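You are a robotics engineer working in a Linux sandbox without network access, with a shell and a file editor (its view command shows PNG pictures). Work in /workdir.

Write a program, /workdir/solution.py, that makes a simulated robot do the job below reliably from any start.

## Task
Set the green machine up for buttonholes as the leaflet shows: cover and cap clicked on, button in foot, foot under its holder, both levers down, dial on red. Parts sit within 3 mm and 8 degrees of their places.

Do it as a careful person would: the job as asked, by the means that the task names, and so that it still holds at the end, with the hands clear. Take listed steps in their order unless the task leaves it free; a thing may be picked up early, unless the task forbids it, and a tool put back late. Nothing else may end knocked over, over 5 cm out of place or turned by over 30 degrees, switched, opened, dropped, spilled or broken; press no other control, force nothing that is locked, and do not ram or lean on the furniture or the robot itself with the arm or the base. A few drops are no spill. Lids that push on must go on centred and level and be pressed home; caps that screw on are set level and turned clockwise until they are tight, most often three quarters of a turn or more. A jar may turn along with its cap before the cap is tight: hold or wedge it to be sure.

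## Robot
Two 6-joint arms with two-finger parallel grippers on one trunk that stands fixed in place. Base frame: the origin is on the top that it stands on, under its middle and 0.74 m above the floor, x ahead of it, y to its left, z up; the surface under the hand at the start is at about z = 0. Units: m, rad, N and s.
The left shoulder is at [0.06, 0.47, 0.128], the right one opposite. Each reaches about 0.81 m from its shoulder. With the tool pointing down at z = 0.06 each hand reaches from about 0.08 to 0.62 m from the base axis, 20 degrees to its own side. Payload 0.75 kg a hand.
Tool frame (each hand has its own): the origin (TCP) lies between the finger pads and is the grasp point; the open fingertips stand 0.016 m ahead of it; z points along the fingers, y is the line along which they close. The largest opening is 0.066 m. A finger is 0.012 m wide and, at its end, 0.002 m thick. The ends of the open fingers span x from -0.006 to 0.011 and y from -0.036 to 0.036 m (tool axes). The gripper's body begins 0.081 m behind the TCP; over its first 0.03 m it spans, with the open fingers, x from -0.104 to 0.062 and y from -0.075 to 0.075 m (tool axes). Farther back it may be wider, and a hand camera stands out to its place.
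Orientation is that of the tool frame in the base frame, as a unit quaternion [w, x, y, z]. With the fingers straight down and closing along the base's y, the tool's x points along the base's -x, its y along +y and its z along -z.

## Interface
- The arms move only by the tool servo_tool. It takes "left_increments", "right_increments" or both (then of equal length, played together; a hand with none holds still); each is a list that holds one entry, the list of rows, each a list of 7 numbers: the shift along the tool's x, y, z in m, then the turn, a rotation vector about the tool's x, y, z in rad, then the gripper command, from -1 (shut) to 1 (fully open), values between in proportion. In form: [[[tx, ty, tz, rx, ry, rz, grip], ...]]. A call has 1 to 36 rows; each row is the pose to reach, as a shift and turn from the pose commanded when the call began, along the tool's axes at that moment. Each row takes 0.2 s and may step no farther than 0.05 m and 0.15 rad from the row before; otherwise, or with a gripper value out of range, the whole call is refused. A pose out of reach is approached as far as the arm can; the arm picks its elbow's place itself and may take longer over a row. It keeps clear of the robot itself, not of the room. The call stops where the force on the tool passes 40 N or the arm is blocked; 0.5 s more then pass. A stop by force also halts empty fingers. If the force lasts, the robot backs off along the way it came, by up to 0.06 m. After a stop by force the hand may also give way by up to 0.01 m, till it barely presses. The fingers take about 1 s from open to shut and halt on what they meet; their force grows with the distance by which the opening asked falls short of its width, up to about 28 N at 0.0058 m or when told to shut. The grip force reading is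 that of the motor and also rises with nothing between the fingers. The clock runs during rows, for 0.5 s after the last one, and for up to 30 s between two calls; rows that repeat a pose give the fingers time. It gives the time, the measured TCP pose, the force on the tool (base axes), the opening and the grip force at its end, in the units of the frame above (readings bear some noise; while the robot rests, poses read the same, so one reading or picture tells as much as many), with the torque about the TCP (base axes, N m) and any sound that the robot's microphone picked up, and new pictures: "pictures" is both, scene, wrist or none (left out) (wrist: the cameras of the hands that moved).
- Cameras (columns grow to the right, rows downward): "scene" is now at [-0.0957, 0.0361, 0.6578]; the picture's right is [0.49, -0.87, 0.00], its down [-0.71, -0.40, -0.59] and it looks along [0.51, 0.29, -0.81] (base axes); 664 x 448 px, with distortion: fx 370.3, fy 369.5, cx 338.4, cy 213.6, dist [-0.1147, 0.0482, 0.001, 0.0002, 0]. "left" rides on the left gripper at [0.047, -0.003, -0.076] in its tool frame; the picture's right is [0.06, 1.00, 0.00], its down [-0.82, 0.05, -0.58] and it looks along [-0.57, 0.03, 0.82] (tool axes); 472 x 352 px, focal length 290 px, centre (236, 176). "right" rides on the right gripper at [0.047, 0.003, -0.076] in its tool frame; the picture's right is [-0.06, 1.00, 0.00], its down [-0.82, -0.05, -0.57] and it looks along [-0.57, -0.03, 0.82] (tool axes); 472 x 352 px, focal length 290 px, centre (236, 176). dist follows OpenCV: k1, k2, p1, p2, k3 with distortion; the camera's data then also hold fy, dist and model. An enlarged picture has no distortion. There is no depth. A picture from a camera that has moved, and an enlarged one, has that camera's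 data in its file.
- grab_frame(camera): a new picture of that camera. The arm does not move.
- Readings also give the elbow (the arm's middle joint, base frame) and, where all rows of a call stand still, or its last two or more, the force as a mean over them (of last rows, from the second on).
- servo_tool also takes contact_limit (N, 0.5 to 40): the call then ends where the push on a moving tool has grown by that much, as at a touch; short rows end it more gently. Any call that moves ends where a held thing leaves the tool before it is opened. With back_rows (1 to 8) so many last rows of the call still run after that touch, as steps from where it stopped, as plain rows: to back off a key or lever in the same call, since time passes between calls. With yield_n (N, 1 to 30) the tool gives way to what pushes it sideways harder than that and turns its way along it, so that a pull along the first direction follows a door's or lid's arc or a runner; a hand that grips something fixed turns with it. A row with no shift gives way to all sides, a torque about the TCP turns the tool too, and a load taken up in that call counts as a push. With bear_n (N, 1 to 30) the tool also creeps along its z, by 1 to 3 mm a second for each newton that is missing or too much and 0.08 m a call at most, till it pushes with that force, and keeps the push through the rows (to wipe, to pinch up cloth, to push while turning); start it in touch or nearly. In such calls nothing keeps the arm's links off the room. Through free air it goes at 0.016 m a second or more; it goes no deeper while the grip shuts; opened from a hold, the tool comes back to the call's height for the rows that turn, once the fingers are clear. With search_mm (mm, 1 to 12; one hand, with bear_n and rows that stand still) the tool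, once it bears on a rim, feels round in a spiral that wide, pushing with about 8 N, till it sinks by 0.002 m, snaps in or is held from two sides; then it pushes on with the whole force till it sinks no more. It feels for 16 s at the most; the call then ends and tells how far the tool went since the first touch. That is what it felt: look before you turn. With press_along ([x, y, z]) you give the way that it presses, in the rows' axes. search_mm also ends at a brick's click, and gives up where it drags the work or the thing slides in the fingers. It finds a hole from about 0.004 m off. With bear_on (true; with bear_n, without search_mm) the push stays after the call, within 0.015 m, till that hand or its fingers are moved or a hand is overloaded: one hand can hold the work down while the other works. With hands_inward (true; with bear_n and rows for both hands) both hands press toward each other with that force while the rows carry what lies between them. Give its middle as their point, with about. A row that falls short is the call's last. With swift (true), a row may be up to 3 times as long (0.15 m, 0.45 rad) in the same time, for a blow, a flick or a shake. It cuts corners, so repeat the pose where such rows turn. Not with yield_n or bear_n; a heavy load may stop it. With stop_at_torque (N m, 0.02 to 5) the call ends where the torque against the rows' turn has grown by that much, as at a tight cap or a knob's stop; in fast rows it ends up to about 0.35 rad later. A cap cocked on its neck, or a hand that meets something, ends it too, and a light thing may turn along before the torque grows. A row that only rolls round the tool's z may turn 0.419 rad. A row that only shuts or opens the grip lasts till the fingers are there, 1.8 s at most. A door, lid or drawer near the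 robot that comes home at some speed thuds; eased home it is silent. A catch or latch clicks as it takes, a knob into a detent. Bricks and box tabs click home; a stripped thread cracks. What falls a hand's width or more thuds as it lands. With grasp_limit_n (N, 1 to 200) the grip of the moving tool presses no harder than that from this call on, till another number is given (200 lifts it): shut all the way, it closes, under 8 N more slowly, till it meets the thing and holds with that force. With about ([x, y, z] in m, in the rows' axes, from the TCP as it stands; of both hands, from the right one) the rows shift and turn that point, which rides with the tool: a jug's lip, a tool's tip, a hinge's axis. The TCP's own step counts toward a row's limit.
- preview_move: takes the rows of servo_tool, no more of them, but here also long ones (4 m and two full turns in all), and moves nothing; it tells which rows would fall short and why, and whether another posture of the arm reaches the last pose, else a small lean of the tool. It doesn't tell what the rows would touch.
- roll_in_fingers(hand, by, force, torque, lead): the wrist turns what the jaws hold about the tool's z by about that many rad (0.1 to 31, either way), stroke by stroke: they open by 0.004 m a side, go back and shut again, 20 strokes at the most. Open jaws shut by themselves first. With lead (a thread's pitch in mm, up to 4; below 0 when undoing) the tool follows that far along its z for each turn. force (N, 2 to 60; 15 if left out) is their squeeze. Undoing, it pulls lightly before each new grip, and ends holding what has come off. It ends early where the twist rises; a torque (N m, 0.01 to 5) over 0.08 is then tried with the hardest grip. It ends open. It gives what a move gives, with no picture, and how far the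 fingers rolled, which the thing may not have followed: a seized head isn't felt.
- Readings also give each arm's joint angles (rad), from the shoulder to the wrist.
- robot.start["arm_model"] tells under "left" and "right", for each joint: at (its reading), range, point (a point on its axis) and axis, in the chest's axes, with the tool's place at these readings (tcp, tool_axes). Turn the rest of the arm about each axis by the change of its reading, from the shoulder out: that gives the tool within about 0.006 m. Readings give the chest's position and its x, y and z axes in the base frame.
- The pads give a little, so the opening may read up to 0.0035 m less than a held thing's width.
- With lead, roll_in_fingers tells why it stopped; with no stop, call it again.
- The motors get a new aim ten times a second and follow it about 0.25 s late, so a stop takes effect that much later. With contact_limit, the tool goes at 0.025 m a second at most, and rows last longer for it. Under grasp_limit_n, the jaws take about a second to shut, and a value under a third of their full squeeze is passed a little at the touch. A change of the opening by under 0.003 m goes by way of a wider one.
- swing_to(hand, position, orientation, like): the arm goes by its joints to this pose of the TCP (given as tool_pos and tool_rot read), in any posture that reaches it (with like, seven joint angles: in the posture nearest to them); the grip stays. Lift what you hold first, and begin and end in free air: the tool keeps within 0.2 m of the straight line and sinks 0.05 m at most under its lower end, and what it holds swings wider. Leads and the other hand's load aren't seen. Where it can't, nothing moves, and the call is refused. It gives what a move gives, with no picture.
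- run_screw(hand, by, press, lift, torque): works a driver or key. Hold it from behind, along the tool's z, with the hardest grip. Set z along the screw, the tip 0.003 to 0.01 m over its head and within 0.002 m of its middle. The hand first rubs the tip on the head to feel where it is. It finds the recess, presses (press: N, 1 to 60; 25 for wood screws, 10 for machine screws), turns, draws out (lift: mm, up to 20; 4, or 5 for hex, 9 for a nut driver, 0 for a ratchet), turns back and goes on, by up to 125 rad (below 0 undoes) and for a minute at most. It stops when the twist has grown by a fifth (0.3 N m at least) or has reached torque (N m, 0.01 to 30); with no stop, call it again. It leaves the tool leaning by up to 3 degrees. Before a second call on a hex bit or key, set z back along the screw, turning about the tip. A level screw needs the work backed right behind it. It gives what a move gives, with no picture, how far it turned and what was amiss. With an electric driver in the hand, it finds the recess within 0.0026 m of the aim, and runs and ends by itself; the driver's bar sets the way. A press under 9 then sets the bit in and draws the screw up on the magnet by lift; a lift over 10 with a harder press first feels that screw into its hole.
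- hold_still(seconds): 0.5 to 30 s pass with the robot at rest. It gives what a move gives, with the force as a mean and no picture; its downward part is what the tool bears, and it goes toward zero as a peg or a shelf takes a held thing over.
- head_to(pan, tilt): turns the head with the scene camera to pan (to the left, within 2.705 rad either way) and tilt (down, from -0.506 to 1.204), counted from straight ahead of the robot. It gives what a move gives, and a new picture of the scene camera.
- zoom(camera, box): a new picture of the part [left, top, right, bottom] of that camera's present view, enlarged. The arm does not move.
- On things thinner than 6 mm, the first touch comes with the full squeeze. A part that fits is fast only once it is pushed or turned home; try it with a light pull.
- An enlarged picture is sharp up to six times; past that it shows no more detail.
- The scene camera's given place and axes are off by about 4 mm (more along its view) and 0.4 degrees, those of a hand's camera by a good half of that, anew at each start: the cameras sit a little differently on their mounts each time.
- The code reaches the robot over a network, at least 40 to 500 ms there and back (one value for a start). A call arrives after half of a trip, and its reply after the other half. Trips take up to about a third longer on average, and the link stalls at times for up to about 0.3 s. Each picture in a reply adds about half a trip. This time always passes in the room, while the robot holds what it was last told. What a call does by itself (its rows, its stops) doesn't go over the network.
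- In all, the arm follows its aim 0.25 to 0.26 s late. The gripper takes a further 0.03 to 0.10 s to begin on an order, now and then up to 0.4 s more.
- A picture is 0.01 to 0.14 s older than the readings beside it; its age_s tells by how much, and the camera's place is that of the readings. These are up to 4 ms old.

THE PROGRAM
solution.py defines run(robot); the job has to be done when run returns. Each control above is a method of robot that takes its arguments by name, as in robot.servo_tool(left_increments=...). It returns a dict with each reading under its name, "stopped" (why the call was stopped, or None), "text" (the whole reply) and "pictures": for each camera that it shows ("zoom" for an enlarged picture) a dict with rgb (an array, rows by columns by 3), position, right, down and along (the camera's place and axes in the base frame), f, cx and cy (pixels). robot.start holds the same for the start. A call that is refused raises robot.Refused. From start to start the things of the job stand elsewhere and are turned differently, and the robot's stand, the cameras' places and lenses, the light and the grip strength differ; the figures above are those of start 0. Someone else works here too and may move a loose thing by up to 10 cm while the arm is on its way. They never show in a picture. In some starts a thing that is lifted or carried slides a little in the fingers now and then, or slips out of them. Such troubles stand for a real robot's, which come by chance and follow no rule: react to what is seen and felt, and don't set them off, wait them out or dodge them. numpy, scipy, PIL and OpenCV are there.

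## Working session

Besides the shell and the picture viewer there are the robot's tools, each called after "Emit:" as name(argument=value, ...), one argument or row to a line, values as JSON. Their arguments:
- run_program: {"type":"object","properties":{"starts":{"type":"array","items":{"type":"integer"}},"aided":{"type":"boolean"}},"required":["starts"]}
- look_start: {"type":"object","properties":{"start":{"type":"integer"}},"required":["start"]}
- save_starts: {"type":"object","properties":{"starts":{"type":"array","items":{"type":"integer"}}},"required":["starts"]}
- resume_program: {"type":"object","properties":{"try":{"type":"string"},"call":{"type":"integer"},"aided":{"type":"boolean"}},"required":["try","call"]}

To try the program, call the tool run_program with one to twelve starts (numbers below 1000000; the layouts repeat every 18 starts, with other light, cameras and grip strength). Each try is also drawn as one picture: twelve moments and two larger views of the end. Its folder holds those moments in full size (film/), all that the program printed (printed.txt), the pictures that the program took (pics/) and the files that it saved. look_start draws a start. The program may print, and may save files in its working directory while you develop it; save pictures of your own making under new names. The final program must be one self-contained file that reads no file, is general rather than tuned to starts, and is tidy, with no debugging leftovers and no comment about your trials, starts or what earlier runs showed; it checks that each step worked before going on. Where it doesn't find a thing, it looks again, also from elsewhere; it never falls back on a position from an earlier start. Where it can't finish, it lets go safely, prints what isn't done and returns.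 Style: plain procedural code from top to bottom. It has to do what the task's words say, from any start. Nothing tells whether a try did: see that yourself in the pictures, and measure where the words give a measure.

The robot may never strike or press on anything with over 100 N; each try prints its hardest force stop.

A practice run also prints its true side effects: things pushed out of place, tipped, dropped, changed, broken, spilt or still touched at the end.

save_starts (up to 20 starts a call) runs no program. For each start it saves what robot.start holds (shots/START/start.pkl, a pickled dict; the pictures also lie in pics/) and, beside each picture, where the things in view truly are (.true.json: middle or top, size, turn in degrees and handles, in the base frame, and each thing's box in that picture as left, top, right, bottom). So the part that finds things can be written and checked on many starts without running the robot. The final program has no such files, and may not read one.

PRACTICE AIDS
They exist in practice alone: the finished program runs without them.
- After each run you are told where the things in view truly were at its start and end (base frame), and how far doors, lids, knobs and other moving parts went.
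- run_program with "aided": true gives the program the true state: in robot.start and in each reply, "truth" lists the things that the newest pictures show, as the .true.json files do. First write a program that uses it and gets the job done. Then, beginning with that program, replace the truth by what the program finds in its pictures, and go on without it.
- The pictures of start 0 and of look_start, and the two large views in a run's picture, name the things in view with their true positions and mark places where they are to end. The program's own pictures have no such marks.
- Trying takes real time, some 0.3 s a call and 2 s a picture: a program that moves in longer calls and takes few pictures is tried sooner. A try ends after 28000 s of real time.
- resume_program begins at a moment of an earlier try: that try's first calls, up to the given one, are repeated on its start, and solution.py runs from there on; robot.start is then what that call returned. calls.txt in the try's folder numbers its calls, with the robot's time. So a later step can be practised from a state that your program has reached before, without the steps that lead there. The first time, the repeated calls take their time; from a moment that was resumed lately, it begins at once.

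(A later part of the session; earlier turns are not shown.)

Emit:
run_program(
  starts=[89,82,90,91,92,93,94,95,96,97,98,99],
)

```text
start 89: the program ran to its end; ended at 1706 s after 782 calls; force stops 0; side effects: none; picture: runs/049_start89/film.png
truly, at the start (base frame, m): black bobbin basket middle [0.07, 0.343, 0.007], turned 19.0 degrees; plastic bobbin middle [0.411, 0.426, 0.006], turned 87.0 degrees; yellow buttonhole cam middle [0.276, 0.394, 0.008], turned -35.0 degrees; long spool spindle middle [0.154, 0.083, 0.045], turned 0.0 degrees; red felt washer middle [0.381, 0.303, 0.016], turned -81.0 degrees; silk reel middle [0.264, 0.268, 0.027], turned -96.0 degrees; grey sliding foot middle [0.342, 0.165, 0.005], turned 77.0 degrees; coat button middle [0.391, 0.242, 0.017], turned -81.0 degrees; smoked well cover middle [0.163, 0.178, 0.006], turned 2.0 degrees; reel cap middle [0.382, 0.475, 0.008], turned -154.0 degrees; green pattern dial middle [0.285, -0.162, 0.156], turned to -60.0 degrees (shut -60.0, open 60.0); small parts rest middle [0.381, 0.303, 0.01], turned -81.0 degrees; red trip lever middle [0.383, 0.057, 0.132], slid to 0.0 (shut 0.0, open 0.036); buttonhole leaflet middle [0.577, 0.308, 0.133], turned -91.0 degrees; spare machine foot holder middle [0.353, 0.032, 0.114], slid to 0.0 (shut 0.0, open 0.009)
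truly, at the end (base frame, m): yellow buttonhole cam middle [0.349, -0.065, 0.245], turned -89.0 degrees; long spool spindle middle [0.351, -0.159, 0.269], turned -73.0 degrees; red felt washer middle [0.351, -0.159, 0.248], turned 156.0 degrees; silk reel middle [0.352, -0.159, 0.277], turned 111.0 degrees; grey sliding foot middle [0.377, 0.034, 0.077], turned -89.0 degrees; coat button middle [0.427, 0.033, 0.078], turned 137.0 degrees; smoked well cover middle [0.304, 0.031, 0.075], turned -90.0 degrees; reel cap middle [0.351, -0.159, 0.312], turned 62.0 degrees; green pattern dial middle [0.285, -0.162, 0.156], turned to 60.0 degrees (shut -60.0, open 60.0); small parts rest middle [0.381, 0.303, 0.01], turned -81.0 degrees; buttonhole leaflet middle [0.577, 0.308, 0.133], turned -91.0 degrees
truly, parts that move: green pattern dial turns from -60 (shut) to 60 (open) degrees: -60 at the start, -60 to 60 on the way, 60 at the end; red trip lever slides from 0 (shut) to 36 (open) mm: 0 at the start, 0 to 36 on the way, 36 at the end; spare machine foot holder slides from 0 (shut) to 9 (open) mm: 0 at the start, 0 to 9 on the way, 9 at the end; cream lifter lever turns from 0 (shut) to 55 (open) degrees: 0 at the start, 0 to 55 on the way, 55 at the end
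spindle: the spindle did not go on
felt: the felt is not where it was
felt: the felt is not where it was

start 82: the program ran to its end; ended at 1293 s after 653 calls; force stops 0; side effects: none; picture: runs/049_start82/film.png
truly, at the start (base frame, m): black bobbin basket middle [0.305, 0.224, 0.007], turned -138.0 degrees; plastic bobbin middle [0.25, 0.334, 0.006], turned 72.0 degrees; yellow buttonhole cam middle [0.204, 0.469, 0.008], turned 76.0 degrees; long spool spindle middle [0.353, 0.486, 0.045], turned 71.0 degrees; red felt washer middle [0.46, 0.355, 0.016], turned -75.0 degrees; silk reel middle [0.422, 0.495, 0.027], turned 53.0 degrees; grey sliding foot middle [0.259, 0.066, 0.005], turned -44.0 degrees; coat button middle [0.476, 0.295, 0.017], turned -75.0 degrees; smoked well cover middle [0.1, 0.188, 0.006], turned -8.0 degrees; reel cap middle [0.33, 0.303, 0.008], turned 81.0 degrees; red trip lever middle [0.433, 0.107, 0.132], slid to 0.0 (shut 0.0, open 0.036); green pattern dial middle [0.335, -0.112, 0.156], turned to -60.0 degrees (shut -60.0, open 60.0); spare machine foot holder middle [0.403, 0.082, 0.114], slid to 0.0 (shut 0.0, open 0.009); cream lifter lever middle [0.376, 0.012, 0.153], turned to 0.0 degrees (shut 0.0, open 55.0); small parts rest middle [0.46, 0.355, 0.01], turned -75.0 degrees
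truly, at the end (base frame, m): yellow buttonhole cam middle [0.399, -0.014, 0.245], turned -90.0 degrees; long spool spindle middle [0.401, -0.108, 0.269], turned -91.0 degrees; silk reel middle [0.402, -0.108, 0.277], turned -140.0 degrees; grey sliding foot middle [0.426, 0.084, 0.077], turned -89.0 degrees; coat button middle [0.475, 0.083, 0.078], turned 138.0 degrees; smoked well cover middle [0.354, 0.081, 0.075], turned -90.0 degrees; reel cap middle [0.401, -0.108, 0.312], turned -116.0 degrees; small parts rest middle [0.46, 0.355, 0.01], turned -75.0 degrees; green pattern dial middle [0.335, -0.112, 0.156], turned to 60.0 degrees (shut -60.0, open 60.0)
truly, parts that move: red trip lever slides from 0 (shut) to 36 (open) mm: 0 at the start, 0 to 36 on the way, 36 at the end; green pattern dial turns from -60 (shut) to 60 (open) degrees: -60 at the start, -60 to 60 on the way, 60 at the end; spare machine foot holder slides from 0 (shut) to 9 (open) mm: 0 at the start, 0 to 9 on the way, 9 at the end; cream lifter lever turns from 0 (shut) to 55 (open) degrees: 0 at the start, 0 to 55 on the way, 55 at the end
foot: the foot slipped out of the fingers

start 90: the program ran to its end; ended at 1313 s after 637 calls; force stops 0; side effects: none; picture: runs/049_start90/film.png
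truly, at the start (base frame, m): black bobbin basket middle [0.07, 0.141, 0.007], turned -141.0 degrees; plastic bobbin middle [0.296, 0.265, 0.006], turned 155.0 degrees; yellow buttonhole cam middle [0.256, 0.112, 0.008], turned -82.0 degrees; long spool spindle middle [0.238, 0.234, 0.045], turned 180.0 degrees; red felt washer middle [0.363, 0.36, 0.016], turned -81.0 degrees; silk reel middle [0.35, 0.494, 0.027], turned 57.0 degrees; grey sliding foot middle [0.218, 0.332, 0.005], turned 21.0 degrees; coat button middle [0.373, 0.299, 0.017], turned -81.0 degrees; smoked well cover middle [0.366, 0.203, 0.006], turned 17.0 degrees; reel cap middle [0.171, 0.206, 0.008], turned 29.0 degrees; green pattern dial middle [0.285, -0.162, 0.156], turned to -60.0 degrees (shut -60.0, open 60.0); red trip lever middle [0.383, 0.057, 0.132], slid to 0.0 (shut 0.0, open 0.036); small parts rest middle [0.363, 0.36, 0.01], turned -81.0 degrees; spare machine foot holder middle [0.353, 0.032, 0.114], slid to 0.0 (shut 0.0, open 0.009); buttonhole leaflet middle [0.577, 0.299, 0.133], turned -91.0 degrees; cream lifter lever middle [0.326, -0.038, 0.153], turned to 0.0 degrees (shut 0.0, open 55.0)
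truly, at the end (base frame, m): yellow buttonhole cam middle [0.349, -0.064, 0.245], turned -88.0 degrees; long spool spindle middle [0.351, -0.158, 0.269], turned 29.0 degrees; red felt washer middle [0.351, -0.158, 0.248], turned 130.0 degrees; silk reel middle [0.351, -0.159, 0.277], turned -94.0 degrees; grey sliding foot middle [0.377, 0.033, 0.077], turned -90.0 degrees; coat button middle [0.426, 0.031, 0.078], turned 136.0 degrees; smoked well cover middle [0.304, 0.032, 0.075], turned -90.0 degrees; reel cap middle [0.351, -0.158, 0.312], turned -28.0 degrees; green pattern dial middle [0.285, -0.162, 0.156], turned to 60.0 degrees (shut -60.0, open 60.0); small parts rest middle [0.363, 0.36, 0.01], turned -81.0 degrees; buttonhole leaflet middle [0.577, 0.299, 0.133], turned -91.0 degrees
truly, parts that move: green pattern dial turns from -60 (shut) to 60 (open) degrees: -60 at the start, -60 to 60 on the way, 60 at the end; red trip lever slides from 0 (shut) to 36 (open) mm: 0 at the start, 0 to 36 on the way, 36 at the end; spare machine foot holder slides from 0 (shut) to 9 (open) mm: 0 at the start, 0 to 9 on the way, 9 at the end; cream lifter lever turns from 0 (shut) to 55 (open) degrees: 0 at the start, 0 to 55 on the way, 55 at the end

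start 91: the program ran to its end; ended at 1229 s after 571 calls; force stops 0; side effects: none; picture: runs/049_start91/film.png
truly, at the start (base frame, m): black bobbin basket middle [0.193, 0.361, 0.007], turned 178.0 degrees; plastic bobbin middle [0.31, 0.367, 0.006], turned -82.0 degrees; yellow buttonhole cam middle [0.302, 0.254, 0.008], turned 43.0 degrees; long spool spindle middle [0.18, 0.309, 0.045], turned -79.0 degrees; red felt washer middle [0.41, 0.329, 0.016], turned -81.0 degrees; silk reel middle [0.373, 0.181, 0.027], turned 33.0 degrees; grey sliding foot middle [0.155, 0.071, 0.005], turned 171.0 degrees; coat button middle [0.419, 0.268, 0.017], turned -81.0 degrees; smoked well cover middle [0.258, 0.126, 0.006], turned -71.0 degrees; reel cap middle [0.122, 0.206, 0.008], turned -179.0 degrees; green pattern dial middle [0.285, -0.162, 0.156], turned to -60.0 degrees (shut -60.0, open 60.0); red trip lever middle [0.383, 0.057, 0.132], slid to 0.0 (shut 0.0, open 0.036); small parts rest middle [0.41, 0.329, 0.01], turned -81.0 degrees; spare machine foot holder middle [0.353, 0.032, 0.114], slid to 0.0 (shut 0.0, open 0.009); buttonhole leaflet middle [0.559, 0.307, 0.133], turned -91.0 degrees; cream lifter lever middle [0.326, -0.038, 0.153], turned to 0.0 degrees (shut 0.0, open 55.0)
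truly, at the end (base frame, m): yellow buttonhole cam middle [0.349, -0.065, 0.245], turned -90.0 degrees; long spool spindle middle [0.351, -0.159, 0.269], turned 131.0 degrees; red felt washer middle [0.352, -0.159, 0.248], turned 18.0 degrees; silk reel middle [0.351, -0.159, 0.277], turned -132.0 degrees; grey sliding foot middle [0.376, 0.034, 0.077], turned -89.0 degrees; coat button middle [0.426, 0.033, 0.078], turned 142.0 degrees; smoked well cover middle [0.304, 0.031, 0.075], turned -90.0 degrees; reel cap middle [0.351, -0.159, 0.312], turned 135.0 degrees; green pattern dial middle [0.285, -0.162, 0.156], turned to 60.0 degrees (shut -60.0, open 60.0); small parts rest middle [0.41, 0.329, 0.01], turned -81.0 degrees; buttonhole leaflet middle [0.559, 0.307, 0.133], turned -91.0 degrees
truly, parts that move: green pattern dial turns from -60 (shut) to 60 (open) degrees: -60 at the start, -60 to 60 on the way, 60 at the end; red trip lever slides from 0 (shut) to 36 (open) mm: 0 at the start, 0 to 36 on the way, 36 at the end; spare machine foot holder slides from 0 (shut) to 9 (open) mm: 0 at the start, 0 to 9 on the way, 9 at the end; cream lifter lever turns from 0 (shut) to 55 (open) degrees: 0 at the start, 0 to 55 on the way, 55 at the end

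start 92: the program ran to its end; ended at 1473 s after 673 calls; force stops 0; side effects: none; picture: runs/049_start92/film.png
truly, at the start (base frame, m): black bobbin basket middle [0.12, 0.209, 0.007], turned 71.0 degrees; plastic bobbin middle [0.24, 0.442, 0.006], turned -12.0 degrees; yellow buttonhole cam middle [0.232, 0.363, 0.008], turned 46.0 degrees; long spool spindle middle [0.383, 0.414, 0.045], turned 86.0 degrees; red felt washer middle [0.376, 0.283, 0.016], turned -93.0 degrees; silk reel middle [0.307, 0.212, 0.027], turned -157.0 degrees; grey sliding foot middle [0.243, 0.082, 0.005], turned -166.0 degrees; coat button middle [0.374, 0.222, 0.017], turned -93.0 degrees; smoked well cover middle [0.232, 0.231, 0.006], turned -158.0 degrees; reel cap middle [0.311, 0.266, 0.008], turned 102.0 degrees; green pattern dial middle [0.285, -0.162, 0.156], turned to -60.0 degrees (shut -60.0, open 60.0); red trip lever middle [0.383, 0.057, 0.132], slid to 0.0 (shut 0.0, open 0.036); small parts rest middle [0.376, 0.283, 0.01], turned -93.0 degrees; spare machine foot holder middle [0.353, 0.032, 0.114], slid to 0.0 (shut 0.0, open 0.009); buttonhole leaflet middle [0.571, 0.312, 0.133], turned -90.0 degrees; cream lifter lever middle [0.326, -0.038, 0.153], turned to 0.0 degrees (shut 0.0, open 55.0)
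truly, at the end (base frame, m): yellow buttonhole cam middle [0.349, -0.064, 0.245], turned -90.0 degrees; long spool spindle middle [0.351, -0.158, 0.269], turned -139.0 degrees; red felt washer middle [0.351, -0.159, 0.248], turned 117.0 degrees; silk reel middle [0.351, -0.159, 0.277], turned 54.0 degrees; grey sliding foot middle [0.377, 0.034, 0.077], turned -89.0 degrees; coat button middle [0.426, 0.033, 0.078], turned 139.0 degrees; smoked well cover middle [0.304, 0.031, 0.075], turned -90.0 degrees; reel cap middle [0.351, -0.158, 0.312], turned -57.0 degrees; green pattern dial middle [0.285, -0.162, 0.156], turned to 60.0 degrees (shut -60.0, open 60.0); small parts rest middle [0.376, 0.283, 0.01], turned -93.0 degrees; buttonhole leaflet middle [0.571, 0.312, 0.133], turned -90.0 degrees
truly, parts that move: green pattern dial turns from -60 (shut) to 60 (open) degrees: -60 at the start, -60 to 60 on the way, 60 at the end; red trip lever slides from 0 (shut) to 36 (open) mm: 0 at the start, 0 to 36 on the way, 36 at the end; spare machine foot holder slides from 0 (shut) to 9 (open) mm: 0 at the start, 0 to 9 on the way, 9 at the end; cream lifter lever turns from 0 (shut) to 55 (open) degrees: 0 at the start, 0 to 55 on the way, 55 at the end

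start 93: the program ran to its end; ended at 1229 s after 649 calls; force stops 0; side effects: none; picture: runs/049_start93/film.png
truly, at the start (base frame, m): black bobbin basket middle [0.241, 0.406, 0.007], turned -58.0 degrees; plastic bobbin middle [0.148, 0.307, 0.006], turned 166.0 degrees; yellow buttonhole cam middle [0.257, 0.253, 0.008], turned -4.0 degrees; long spool spindle middle [0.156, 0.217, 0.047], turned 9.0 degrees; red felt washer middle [0.375, 0.34, 0.016], turned -87.0 degrees; silk reel middle [0.238, 0.325, 0.027], turned 42.0 degrees; grey sliding foot middle [0.213, 0.093, 0.005], turned 109.0 degrees; coat button middle [0.378, 0.278, 0.017], turned -87.0 degrees; smoked well cover middle [0.142, 0.197, 0.006], turned -123.0 degrees; reel cap middle [0.24, 0.166, 0.008], turned 98.0 degrees; green pattern dial middle [0.285, -0.162, 0.156], turned to -60.0 degrees (shut -60.0, open 60.0); red trip lever middle [0.383, 0.057, 0.132], slid to 0.0 (shut 0.0, open 0.036); small parts rest middle [0.375, 0.34, 0.01], turned -87.0 degrees; buttonhole leaflet middle [0.533, 0.247, 0.133], turned -86.0 degrees; spare machine foot holder middle [0.353, 0.032, 0.114], slid to 0.0 (shut 0.0, open 0.009); cream lifter lever middle [0.326, -0.038, 0.153], turned to 0.0 degrees (shut 0.0, open 55.0)
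truly, at the end (base frame, m): yellow buttonhole cam middle [0.349, -0.065, 0.245], turned -90.0 degrees; long spool spindle middle [0.351, -0.158, 0.269], turned 164.0 degrees; silk reel middle [0.351, -0.159, 0.277], turned -107.0 degrees; grey sliding foot middle [0.377, 0.033, 0.077], turned -90.0 degrees; coat button middle [0.427, 0.031, 0.078], turned 166.0 degrees; smoked well cover middle [0.304, 0.031, 0.075], turned -90.0 degrees; reel cap middle [0.351, -0.158, 0.312], turned 99.0 degrees; green pattern dial middle [0.285, -0.162, 0.156], turned to 60.0 degrees (shut -60.0, open 60.0); small parts rest middle [0.375, 0.34, 0.01], turned -87.0 degrees; buttonhole leaflet middle [0.533, 0.247, 0.133], turned -86.0 degrees
truly, parts that move: green pattern dial turns from -60 (shut) to 60 (open) degrees: -60 at the start, -60 to 60 on the way, 60 at the end; red trip lever slides from 0 (shut) to 36 (open) mm: 0 at the start, 0 to 36 on the way, 36 at the end; spare machine foot holder slides from 0 (shut) to 9 (open) mm: 0 at the start, 0 to 9 on the way, 9 at the end; cream lifter lever turns from 0 (shut) to 55 (open) degrees: 0 at the start, 0 to 55 on the way, 55 at the end

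start 94: the program ran to its end; ended at 1246 s after 622 calls; force stops 0; side effects: none; picture: runs/049_start94/film.png
truly, at the start (base frame, m): black bobbin basket middle [0.351, 0.389, 0.007], turned 94.0 degrees; plastic bobbin middle [0.208, 0.095, 0.006], turned 12.0 degrees; yellow buttonhole cam middle [0.421, 0.472, 0.008], turned -145.0 degrees; long spool spindle middle [0.201, 0.527, 0.045], turned 4.0 degrees; red felt washer middle [0.448, 0.299, 0.016], turned -100.0 degrees; silk reel middle [0.338, 0.496, 0.027], turned -87.0 degrees; grey sliding foot middle [0.301, 0.239, 0.005], turned 29.0 degrees; coat button middle [0.437, 0.238, 0.017], turned -100.0 degrees; smoked well cover middle [0.08, 0.176, 0.006], turned 14.0 degrees; reel cap middle [0.162, 0.249, 0.008], turned -55.0 degrees; spare machine foot holder middle [0.403, 0.082, 0.114], slid to 0.0 (shut 0.0, open 0.009); cream lifter lever middle [0.376, 0.012, 0.153], turned to 0.0 degrees (shut 0.0, open 55.0); green pattern dial middle [0.335, -0.112, 0.156], turned to -60.0 degrees (shut -60.0, open 60.0); small parts rest middle [0.448, 0.299, 0.01], turned -100.0 degrees; buttonhole leaflet middle [0.621, 0.362, 0.133], turned -90.0 degrees
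truly, at the end (base frame, m): yellow buttonhole cam middle [0.399, -0.014, 0.245], turned -90.0 degrees; long spool spindle middle [0.401, -0.108, 0.269], turned 143.0 degrees; silk reel middle [0.401, -0.109, 0.277], turned 50.0 degrees; grey sliding foot middle [0.426, 0.084, 0.077], turned -89.0 degrees; coat button middle [0.476, 0.083, 0.078], turned 138.0 degrees; smoked well cover middle [0.354, 0.081, 0.075], turned -90.0 degrees; reel cap middle [0.401, -0.108, 0.312], turned 84.0 degrees; green pattern dial middle [0.335, -0.112, 0.156], turned to 60.0 degrees (shut -60.0, open 60.0); small parts rest middle [0.448, 0.299, 0.01], turned -100.0 degrees; buttonhole leaflet middle [0.621, 0.362, 0.133], turned -90.0 degrees
truly, parts that move: spare machine foot holder slides from 0 (shut) to 9 (open) mm: 0 at the start, 0 to 9 on the way, 9 at the end; cream lifter lever turns from 0 (shut) to 55 (open) degrees: 0 at the start, 0 to 55 on the way, 55 at the end; green pattern dial turns from -60 (shut) to 60 (open) degrees: -60 at the start, -60 to 60 on the way, 60 at the end; red trip lever slides from 0 (shut) to 36 (open) mm: 0 at the start, 0 to 36 on the way, 36 at the end

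start 95: the program ran to its end; ended at 1302 s after 710 calls; force stops 0; side effects: none; picture: runs/049_start95/film.png
truly, at the start (base frame, m): black bobbin basket middle [0.221, 0.449, 0.007], turned 30.0 degrees; plastic bobbin middle [0.396, 0.292, 0.006], turned -3.0 degrees; yellow buttonhole cam middle [0.451, 0.206, 0.008], turned 123.0 degrees; long spool spindle middle [0.156, 0.309, 0.045], turned -55.0 degrees; red felt washer middle [0.396, 0.41, 0.016], turned -99.0 degrees; silk reel middle [0.244, 0.326, 0.027], turned 147.0 degrees; grey sliding foot middle [0.319, 0.23, 0.005], turned 4.0 degrees; coat button middle [0.386, 0.349, 0.017], turned -99.0 degrees; smoked well cover middle [0.092, 0.079, 0.006], turned -34.0 degrees; reel cap middle [0.098, 0.312, 0.008], turned -91.0 degrees; red trip lever middle [0.433, 0.107, 0.132], slid to 0.0 (shut 0.0, open 0.036); spare machine foot holder middle [0.403, 0.082, 0.114], slid to 0.0 (shut 0.0, open 0.009); cream lifter lever middle [0.376, 0.012, 0.153], turned to 0.0 degrees (shut 0.0, open 55.0); green pattern dial middle [0.335, -0.112, 0.156], turned to -60.0 degrees (shut -60.0, open 60.0); small parts rest middle [0.396, 0.41, 0.01], turned -99.0 degrees; buttonhole leaflet middle [0.609, 0.354, 0.133], turned -89.0 degrees
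truly, at the end (base frame, m): yellow buttonhole cam middle [0.399, -0.014, 0.245], turned -88.0 degrees; long spool spindle middle [0.401, -0.108, 0.269], turned 126.0 degrees; silk reel middle [0.401, -0.108, 0.277], turned -123.0 degrees; grey sliding foot middle [0.426, 0.084, 0.077], turned -90.0 degrees; coat button middle [0.476, 0.083, 0.078], turned -20.0 degrees; smoked well cover middle [0.354, 0.082, 0.075], turned -90.0 degrees; reel cap middle [0.401, -0.108, 0.312], turned 62.0 degrees; small parts rest middle [0.396, 0.41, 0.01], turned -99.0 degrees; green pattern dial middle [0.335, -0.112, 0.156], turned to 60.0 degrees (shut -60.0, open 60.0); buttonhole leaflet middle [0.609, 0.354, 0.133], turned -89.0 degrees
truly, parts that move: red trip lever slides from 0 (shut) to 36 (open) mm: 0 at the start, 0 to 36 on the way, 36 at the end; spare machine foot holder slides from 0 (shut) to 9 (open) mm: 0 at the start, 0 to 9 on the way, 9 at the end; cream lifter lever turns from 0 (shut) to 55 (open) degrees: 0 at the start, 0 to 55 on the way, 54.9 at the end; green pattern dial turns from -60 (shut) to 60 (open) degrees: -60 at the start, -60 to 60 on the way, 60 at the end

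start 96: the program ran to its end; ended at 1114 s after 594 calls; force stops 0; side effects: none; picture: runs/049_start96/film.png
truly, at the start (base frame, m): black bobbin basket middle [0.155, 0.236, 0.007], turned 9.0 degrees; plastic bobbin middle [0.489, 0.465, 0.006], turned 74.0 degrees; yellow buttonhole cam middle [0.142, -0.008, 0.008], turned 85.0 degrees; long spool spindle middle [0.079, 0.225, 0.045], turned -59.0 degrees; red felt washer middle [0.348, 0.307, 0.016], turned -72.0 degrees; silk reel middle [0.197, 0.341, 0.027], turned -117.0 degrees; grey sliding foot middle [0.26, 0.185, 0.005], turned -89.0 degrees; coat button middle [0.367, 0.248, 0.017], turned -72.0 degrees; smoked well cover middle [0.104, 0.158, 0.006], turned 23.0 degrees; reel cap middle [0.033, 0.298, 0.008], turned -163.0 degrees; green pattern dial middle [0.285, -0.162, 0.156], turned to -60.0 degrees (shut -60.0, open 60.0); small parts rest middle [0.348, 0.307, 0.01], turned -72.0 degrees; red trip lever middle [0.383, 0.057, 0.132], slid to 0.0 (shut 0.0, open 0.036); spare machine foot holder middle [0.353, 0.032, 0.114], slid to 0.0 (shut 0.0, open 0.009); buttonhole leaflet middle [0.543, 0.193, 0.133], turned -84.0 degrees
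truly, at the end (base frame, m): yellow buttonhole cam middle [0.349, -0.065, 0.245], turned -90.0 degrees; long spool spindle middle [0.351, -0.159, 0.269], turned -104.0 degrees; silk reel middle [0.351, -0.16, 0.277], turned 77.0 degrees; grey sliding foot middle [0.377, 0.033, 0.077], turned -90.0 degrees; coat button middle [0.426, 0.031, 0.078], turned 155.0 degrees; smoked well cover middle [0.304, 0.032, 0.075], turned -90.0 degrees; reel cap middle [0.351, -0.159, 0.312], turned -46.0 degrees; green pattern dial middle [0.285, -0.162, 0.156], turned to 59.9 degrees (shut -60.0, open 60.0); small parts rest middle [0.348, 0.307, 0.01], turned -72.0 degrees
truly, parts that move: green pattern dial turns from -60 (shut) to 60 (open) degrees: -60 at the start, -60 to 60 on the way, 59.9 at the end; red trip lever slides from 0 (shut) to 36 (open) mm: 0 at the start, 0 to 36 on the way, 36 at the end; spare machine foot holder slides from 0 (shut) to 9 (open) mm: 0 at the start, 0 to 9 on the way, 9 at the end; cream lifter lever turns from 0 (shut) to 55 (open) degrees: 0 at the start, 0 to 55 on the way, 55 at the end
the cover does not seem to sit right
the cover does not seem to sit right

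start 97: the program ran to its end; ended at 1288 s after 591 calls; force stops 0; side effects: none; picture: runs/049_start97/film.png
truly, at the start (base frame, m): black bobbin basket middle [0.254, 0.312, 0.007], turned -179.0 degrees; plastic bobbin middle [0.306, 0.263, 0.006], turned -78.0 degrees; yellow buttonhole cam middle [0.383, 0.157, 0.008], turned 98.0 degrees; long spool spindle middle [0.426, 0.471, 0.045], turned -62.0 degrees; red felt washer middle [0.382, 0.317, 0.016], turned -90.0 degrees; silk reel middle [0.153, 0.047, 0.027], turned -66.0 degrees; grey sliding foot middle [0.231, 0.144, 0.005], turned 27.0 degrees; coat button middle [0.382, 0.254, 0.017], turned -90.0 degrees; smoked well cover middle [0.153, 0.3, 0.006], turned 78.0 degrees; reel cap middle [0.438, 0.246, 0.008], turned -98.0 degrees; green pattern dial middle [0.285, -0.162, 0.156], turned to -60.0 degrees (shut -60.0, open 60.0); small parts rest middle [0.382, 0.317, 0.01], turned -90.0 degrees; red trip lever middle [0.383, 0.057, 0.132], slid to 0.0 (shut 0.0, open 0.036); buttonhole leaflet middle [0.576, 0.294, 0.133], turned -91.0 degrees
truly, at the end (base frame, m): yellow buttonhole cam middle [0.349, -0.065, 0.245], turned -89.0 degrees; long spool spindle middle [0.351, -0.159, 0.269], turned 83.0 degrees; silk reel middle [0.35, -0.159, 0.277], turned -126.0 degrees; grey sliding foot middle [0.376, 0.033, 0.077], turned -90.0 degrees; coat button middle [0.426, 0.031, 0.077], turned 139.0 degrees; smoked well cover middle [0.304, 0.031, 0.076], turned -90.0 degrees; reel cap middle [0.351, -0.159, 0.312], turned 9.0 degrees; green pattern dial middle [0.285, -0.162, 0.156], turned to 60.0 degrees (shut -60.0, open 60.0); small parts rest middle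 [0.382, 0.316, 0.01], turned -90.0 degrees; buttonhole leaflet middle [0.576, 0.294, 0.133], turned -91.0 degrees
truly, parts that move: green pattern dial turns from -60 (shut) to 60 (open) degrees: -60 at the start, -60 to 60 on the way, 60 at the end; red trip lever slides from 0 (shut) to 36 (open) mm: 0 at the start, 0 to 36 on the way, 36 at the end; spare machine foot holder slides from 0 (shut) to 9 (open) mm: 0 at the start, 0 to 9 on the way, 8.9 at the end; cream lifter lever turns from 0 (shut) to 55 (open) degrees: 0 at the start, 0 to 55 on the way, 54.3 at the end

start 98: the program ran to its end; ended at 1318 s after 659 calls; force stops 0; side effects: none; picture: runs/049_start98/film.png
truly, at the start (base frame, m): black bobbin basket middle [0.331, 0.191, 0.007], turned -93.0 degrees; plastic bobbin middle [0.286, 0.357, 0.006], turned -153.0 degrees; yellow buttonhole cam middle [0.251, 0.474, 0.008], turned 10.0 degrees; long spool spindle middle [0.203, 0.274, 0.045], turned 114.0 degrees; red felt washer middle [0.365, 0.32, 0.016], turned -96.0 degrees; silk reel middle [0.395, 0.129, 0.027], turned -137.0 degrees; grey sliding foot middle [0.213, 0.114, 0.005], turned -72.0 degrees; coat button middle [0.358, 0.258, 0.017], turned -96.0 degrees; smoked well cover middle [0.281, 0.28, 0.006], turned 84.0 degrees; reel cap middle [0.165, 0.342, 0.008], turned -1.0 degrees; green pattern dial middle [0.285, -0.162, 0.156], turned to -60.0 degrees (shut -60.0, open 60.0); small parts rest middle [0.365, 0.32, 0.01], turned -96.0 degrees; red trip lever middle [0.383, 0.057, 0.132], slid to 0.0 (shut 0.0, open 0.036); buttonhole leaflet middle [0.56, 0.292, 0.133], turned -87.0 degrees; spare machine foot holder middle [0.353,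 0.032, 0.114], slid to 0.0 (shut 0.0, open 0.009)
truly, at the end (base frame, m): yellow buttonhole cam middle [0.349, -0.064, 0.245], turned -90.0 degrees; long spool spindle middle [0.351, -0.158, 0.269], turned -38.0 degrees; silk reel middle [0.351, -0.158, 0.277], turned -2.0 degrees; grey sliding foot middle [0.377, 0.034, 0.077], turned -90.0 degrees; coat button middle [0.426, 0.031, 0.077], turned 137.0 degrees; smoked well cover middle [0.304, 0.031, 0.076], turned -90.0 degrees; reel cap middle [0.351, -0.158, 0.312], turned -161.0 degrees; green pattern dial middle [0.285, -0.162, 0.156], turned to 60.0 degrees (shut -60.0, open 60.0); small parts rest middle [0.365, 0.32, 0.01], turned -96.0 degrees; buttonhole leaflet middle [0.56, 0.292, 0.133], turned -87.0 degrees
truly, parts that move: green pattern dial turns from -60 (shut) to 60 (open) degrees: -60 at the start, -60 to 60 on the way, 60 at the end; red trip lever slides from 0 (shut) to 36 (open) mm: 0 at the start, 0 to 36 on the way, 36 at the end; spare machine foot holder slides from 0 (shut) to 9 (open) mm: 0 at the start, 0 to 9 on the way, 8.9 at the end; cream lifter lever turns from 0 (shut) to 55 (open) degrees: 0 at the start, 0 to 55 on the way, 54.4 at the end

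start 99: the program ran to its end; ended at 1245 s after 621 calls; force stops 0; side effects: none; picture: runs/049_start99/film.png
truly, at the start (base frame, m): black bobbin basket middle [0.228, 0.374, 0.007], turned 93.0 degrees; plastic bobbin middle [0.154, 0.172, 0.006], turned 171.0 degrees; yellow buttonhole cam middle [0.383, 0.462, 0.008], turned -167.0 degrees; long spool spindle middle [0.166, 0.052, 0.045], turned -25.0 degrees; red felt washer middle [0.37, 0.306, 0.016], turned -103.0 degrees; silk reel middle [0.242, 0.059, 0.027], turned -65.0 degrees; grey sliding foot middle [0.233, 0.124, 0.005], turned 89.0 degrees; coat button middle [0.355, 0.245, 0.017], turned -103.0 degrees; smoked well cover middle [0.068, 0.303, 0.006], turned -87.0 degrees; reel cap middle [0.227, 0.192, 0.008], turned 13.0 degrees; green pattern dial middle [0.285, -0.162, 0.156], turned to -60.0 degrees (shut -60.0, open 60.0); small parts rest middle [0.37, 0.306, 0.01], turned -103.0 degrees; red trip lever middle [0.383, 0.057, 0.132], slid to 0.0 (shut 0.0, open 0.036); buttonhole leaflet middle [0.555, 0.259, 0.133], turned -96.0 degrees; spare machine foot holder middle [0.353, 0.032, 0.114], slid to 0.0 (shut 0.0, open 0.009); cream lifter lever middle [0.326, -0.038, 0.153], turned to 0.0 degrees (shut 0.0, open 55.0)
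truly, at the end (base frame, m): yellow buttonhole cam middle [0.349, -0.065, 0.245], turned -87.0 degrees; long spool spindle middle [0.351, -0.158, 0.269], turned -88.0 degrees; red felt washer middle [0.351, -0.158, 0.248], turned 82.0 degrees; silk reel middle [0.351, -0.159, 0.277], turned -22.0 degrees; grey sliding foot middle [0.377, 0.034, 0.077], turned -89.0 degrees; coat button middle [0.426, 0.033, 0.078], turned 158.0 degrees; smoked well cover middle [0.304, 0.031, 0.075], turned -90.0 degrees; reel cap middle [0.351, -0.158, 0.312], turned -6.0 degrees; green pattern dial middle [0.285, -0.162, 0.156], turned to 60.0 degrees (shut -60.0, open 60.0); small parts rest middle [0.37, 0.306, 0.01], turned -103.0 degrees; buttonhole leaflet middle [0.555, 0.259, 0.133], turned -96.0 degrees
truly, parts that move: green pattern dial turns from -60 (shut) to 60 (open) degrees: -60 at the start, -60 to 60 on the way, 60 at the end; red trip lever slides from 0 (shut) to 36 (open) mm: 0 at the start, 0 to 36 on the way, 36 at the end; spare machine foot holder slides from 0 (shut) to 9 (open) mm: 0 at the start, 0 to 9 on the way, 9 at the end; cream lifter lever turns from 0 (shut) to 55 (open) degrees: 0 at the start, 0 to 55 on the way, 55 at the end
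cap: the cap is not where it was
```

```bash
cd /workdir; cmp solution.py /tmp/solution_049.py && echo same; wc solution.py; ls runs | tail -30; ls runs/049_start82 runs/049_start96; cat runs/049_start82/printed.txt; echo ----; cat runs/049_start96/printed.txt
```

```text
same
  2304  15254 112948 solution.py
045_start32
045_start50
045_start53
045_start68
046_start68
047_start68
048_start78
048_start79
048_start80
048_start81
048_start82
048_start83
048_start84
048_start85
048_start86
048_start87
048_start88
048_start89
049_start82
049_start89
049_start90
049_start91
049_start92
049_start93
049_start94
049_start95
049_start96
049_start97
049_start98
049_start99
runs/049_start82:
calls.txt
film
film.png
pics
printed.txt
solution.py

runs/049_start96:
calls.txt
film
film.png
pics
printed.txt
solution.py
foot: the foot slipped out of the fingers
----
the cover does not seem to sit right
the cover does not seem to sit right
```

```bash
cd /workdir; grep -n "#" solution.py | head -80; grep -n -E "open\(|import |imwrite|truth|pickle" solution.py
```

```text
18:# ---------------------------------------------------------------- poses
63:# ---------------------------------------------------------------- edge models
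64:# A row of a model: point, tangent, direction to the inside, outward normal of the face that has
65:# to be seen (or 0), the change of colour from outside to inside (or 0: any), radius of a limb.
167:# ---------------------------------------------------------------- fitting models to pictures
168:# A view holds a picture, its lens, the camera's pose and the things that may stand in the way.
374:# ---------------------------------------------------------------- the arms' geometry
415:# ---------------------------------------------------------------- the loose things
416:# Each has its origin under its middle and is turned as it sits on the machine, whose front faces -x.
491:# ---------------------------------------------------------------- the machine
492:# Its origin is on the table under the middle of the well.
535:# ---------------------------------------------------------------- finding things anywhere in a picture
716:# ---------------------------------------------------------------- the robot's bulk
717:# It is made of balls: rows of centre and radius.
779:# The robot itself keeps these balls of the hand off the middle of the arm's base.
822:# The robot's own stands; the walls, and the space to the right of the machine, which holds other people's things.
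831:# ---------------------------------------------------------------- moving the arms
832:# An arm has three sets of joint angles: the commanded ones ('aim'), those that its motors read ('q'),
833:# and the true ones, which lie 'off' the read ones by what its camera has found out.
1076:# ---------------------------------------------------------------- finding a free way
1204:# ---------------------------------------------------------------- looking
1423:# ---------------------------------------------------------------- choosing grips and places
1425:# Where the fingertips take a part, and how wide it is there (mm).
1435:# A part's place on the machine (the button's on the foot), the heights above it at which it enters and is let go, and from where it comes (mm).
1442:# How far a part may seem to lie beside and above its seat (mm), and to be tilted and turned (degrees).
1443:# The spindle and what goes on it are either in place or far from it.
1448:# The hands, headings and leans with which a part can be put on the machine, the best first.
1576:# ---------------------------------------------------------------- taking a part
1687:# ---------------------------------------------------------------- putting it down
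1753:# ---------------------------------------------------------------- putting it on the machine
1949:                # It passes high over the cover's edge, and then low under the holder.
2105:# ---------------------------------------------------------------- the levers and the dial
2230:# ---------------------------------------------------------------- the job
7:import re
9:import cv2
10:import numpy as np
11:from scipy.spatial.transform import Rotation
```

View /workdir/runs/049_start82/film.png

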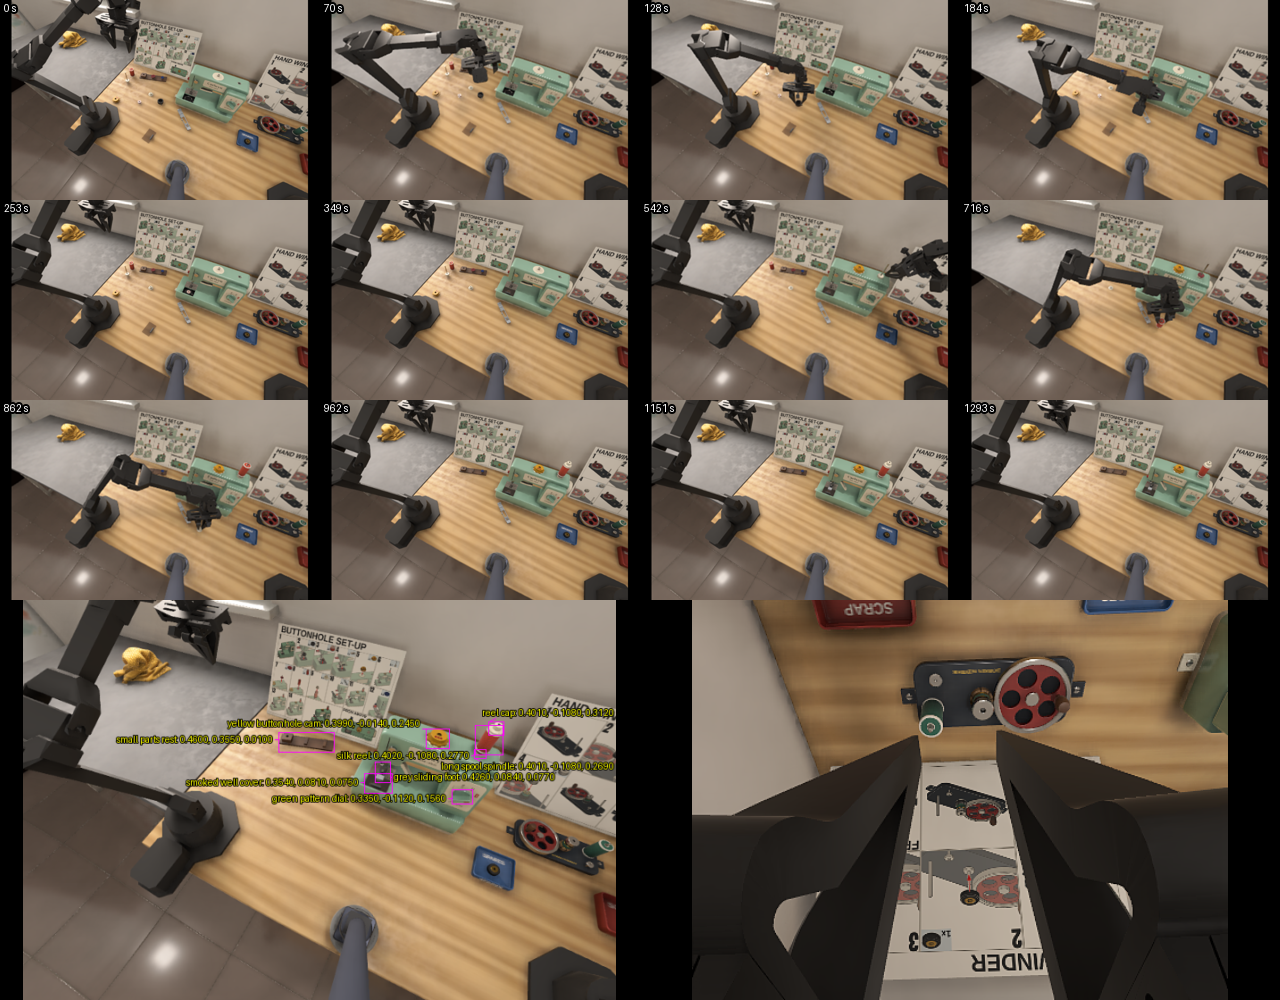

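```bash
cd /workdir; for s in 82 89 90 91 92 93 94 95 96 97 98 99; do echo "== $s: $(ls runs/049_start$s/pics/*.png | wc -l) pics; $(wc -l < runs/049_start$s/calls.txt) calls"; cat runs/049_start$s/printed.txt; done; ls runs/049_start96/pics | head -20; head -20 runs/049_start96/calls.txt; cat dev/mont.py; sed -n 2230,2304p solution.py
```

```text
== 82: 180 pics; 653 calls
foot: the foot slipped out of the fingers
== 89: 203 pics; 782 calls
spindle: the spindle did not go on
felt: the felt is not where it was
felt: the felt is not where it was
== 90: 161 pics; 637 calls
== 91: 156 pics; 571 calls
== 92: 168 pics; 673 calls
== 93: 167 pics; 649 calls
== 94: 161 pics; 622 calls
== 95: 179 pics; 710 calls
== 96: 160 pics; 594 calls
the cover does not seem to sit right
the cover does not seem to sit right
== 97: 160 pics; 591 calls
== 98: 167 pics; 659 calls
== 99: 165 pics; 621 calls
cap: the cap is not where it was
000_left.json
000_left.png
000_right.json
000_right.png
000_scene.json
000_scene.png
001_scene.json
001_scene.png
002_zoom.json
002_zoom.png
004_zoom.json
004_zoom.png
005_zoom.json
005_zoom.png
006_zoom.json
006_zoom.png
007_zoom.json
007_zoom.png
011_right.json
011_right.png
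1 1.4 s head_to
2 8.9 s zoom
3 9.0 s zoom
4 9.1 s zoom
5 9.2 s zoom
6 9.3 s zoom
7 44.9 s servo_tool
8 48.3 s servo_tool
9 48.3 s grab_frame
10 55.8 s servo_tool
11 57.3 s servo_tool
12 57.6 s grab_frame
13 62.2 s servo_tool
14 68.0 s servo_tool
15 71.1 s servo_tool
16 71.2 s grab_frame
17 77.5 s servo_tool
18 78.8 s servo_tool
19 78.9 s grab_frame
20 84.0 s servo_tool
import sys,glob
from PIL import Image, ImageDraw
def mont(files,out,cols=3,w=None):
    ims=[Image.open(f).convert('RGB') for f in files]
    if w: ims=[i.resize((w,int(i.height*w/i.width)),Image.LANCZOS) for i in ims]
    W=max(i.width for i in ims);H=max(i.height for i in ims)
    cols=min(cols,len(ims))
    M=Image.new('RGB',(W*cols,H*((len(ims)+cols-1)//cols)))
    for k,(i,f) in enumerate(zip(ims,files)):
        ImageDraw.Draw(i).text((3,3),f.split('/')[-1],fill=(255,255,0))
        M.paste(i,(W*(k%cols),H*(k//cols)))
    M.save(out)
if __name__=='__main__':
    a=sys.argv[1:]
    cols=int(a[0]); w=int(a[1]) or None
    mont(a[2:],'/workdir/pics/m.png',cols,w)
# ---------------------------------------------------------------- the job

STEPS = ['basket', 'bobbin', 'cover', 'cam', 'spindle', 'felt', 'reel', 'cap', 'foot', 'lifter', 'button', 'trip', 'dial']
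CONTROLS = {'lifter': lower_lifter, 'trip': lower_trip, 'dial': turn_dial}


def empty_hands():
    for hand, arm in arms.items():
        if arm['load']:
            feel(hand, hand_view(hand), arm['width'] < arm['pick']['width'])
            put_down(hand, [])


def do_step(name, attempt):
    """One attempt at a step. After a trouble the hands are emptied first and may come nearer to the arms' bases;
    after a second one they also take their bearings anew."""
    since = len(sounds)
    for arm in arms.values():
        arm['nearer'] = 0.006 * min(attempt, 3)
    try:
        empty_hands()
        if attempt == 2:
            for hand in ('right', 'left'):
                get_bearings(hand)
        if name in CONTROLS:
            CONTROLS[name]()
        else:
            survey()
            install(name)
        done.append(name)
    except Trouble as trouble:
        print('%s: %s' % (name, trouble))
    if name == 'foot' and 'pop' in sounds[since:]:
        print('the cover has come loose')
        done[:] = [step for step in done if step not in ('cover', 'foot')]
    if name == 'button' and 'click' in sounds[since:] and 'lifter' in done:
        print('the lifter may have come up')
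        done.remove('lifter')


def do_steps():
    attempts = dict.fromkeys(STEPS, 0)
    while name := next((name for name in STEPS if name not in done), None):
        if attempts[name] == 7:
            raise Trouble('the step with the %s kept failing' % name)
        do_step(name, attempts[name])
        attempts[name] += 1


def withdraw():
    """Leaves nothing in the fingers and both hands clear."""
    for hand, arm in arms.items():
        try:
            if arm['load']:
                put_down(hand, [])
        except (Trouble, robot.Refused) as trouble:
            print(trouble)
        try:
            if not arm['load']:
                park(hand)
        except (Trouble, robot.Refused) as trouble:
            print(trouble)


def run(given):
    start_up(given)
    try:
        find_parts(find_fixtures(), PARTS)
        for hand in ('right', 'left'):
            get_bearings(hand)
        things['stands'] = pose(np.r_[(arms['left']['off'] + arms['right']['off'])[6:] / 2, 0])
        do_steps()
    except (Trouble, robot.Refused) as trouble:
        print('Stopped: %s. Not done: %s.' % (trouble, ', '.join(name for name in STEPS if name not in done)))
    withdraw()
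```

```bash
cd /workdir; python dev/mont.py 10 170 $(ls runs/049_start96/pics/*.png | grep -v -E "000_" | sed -n 12,111p)
```

```text
(no output)
```

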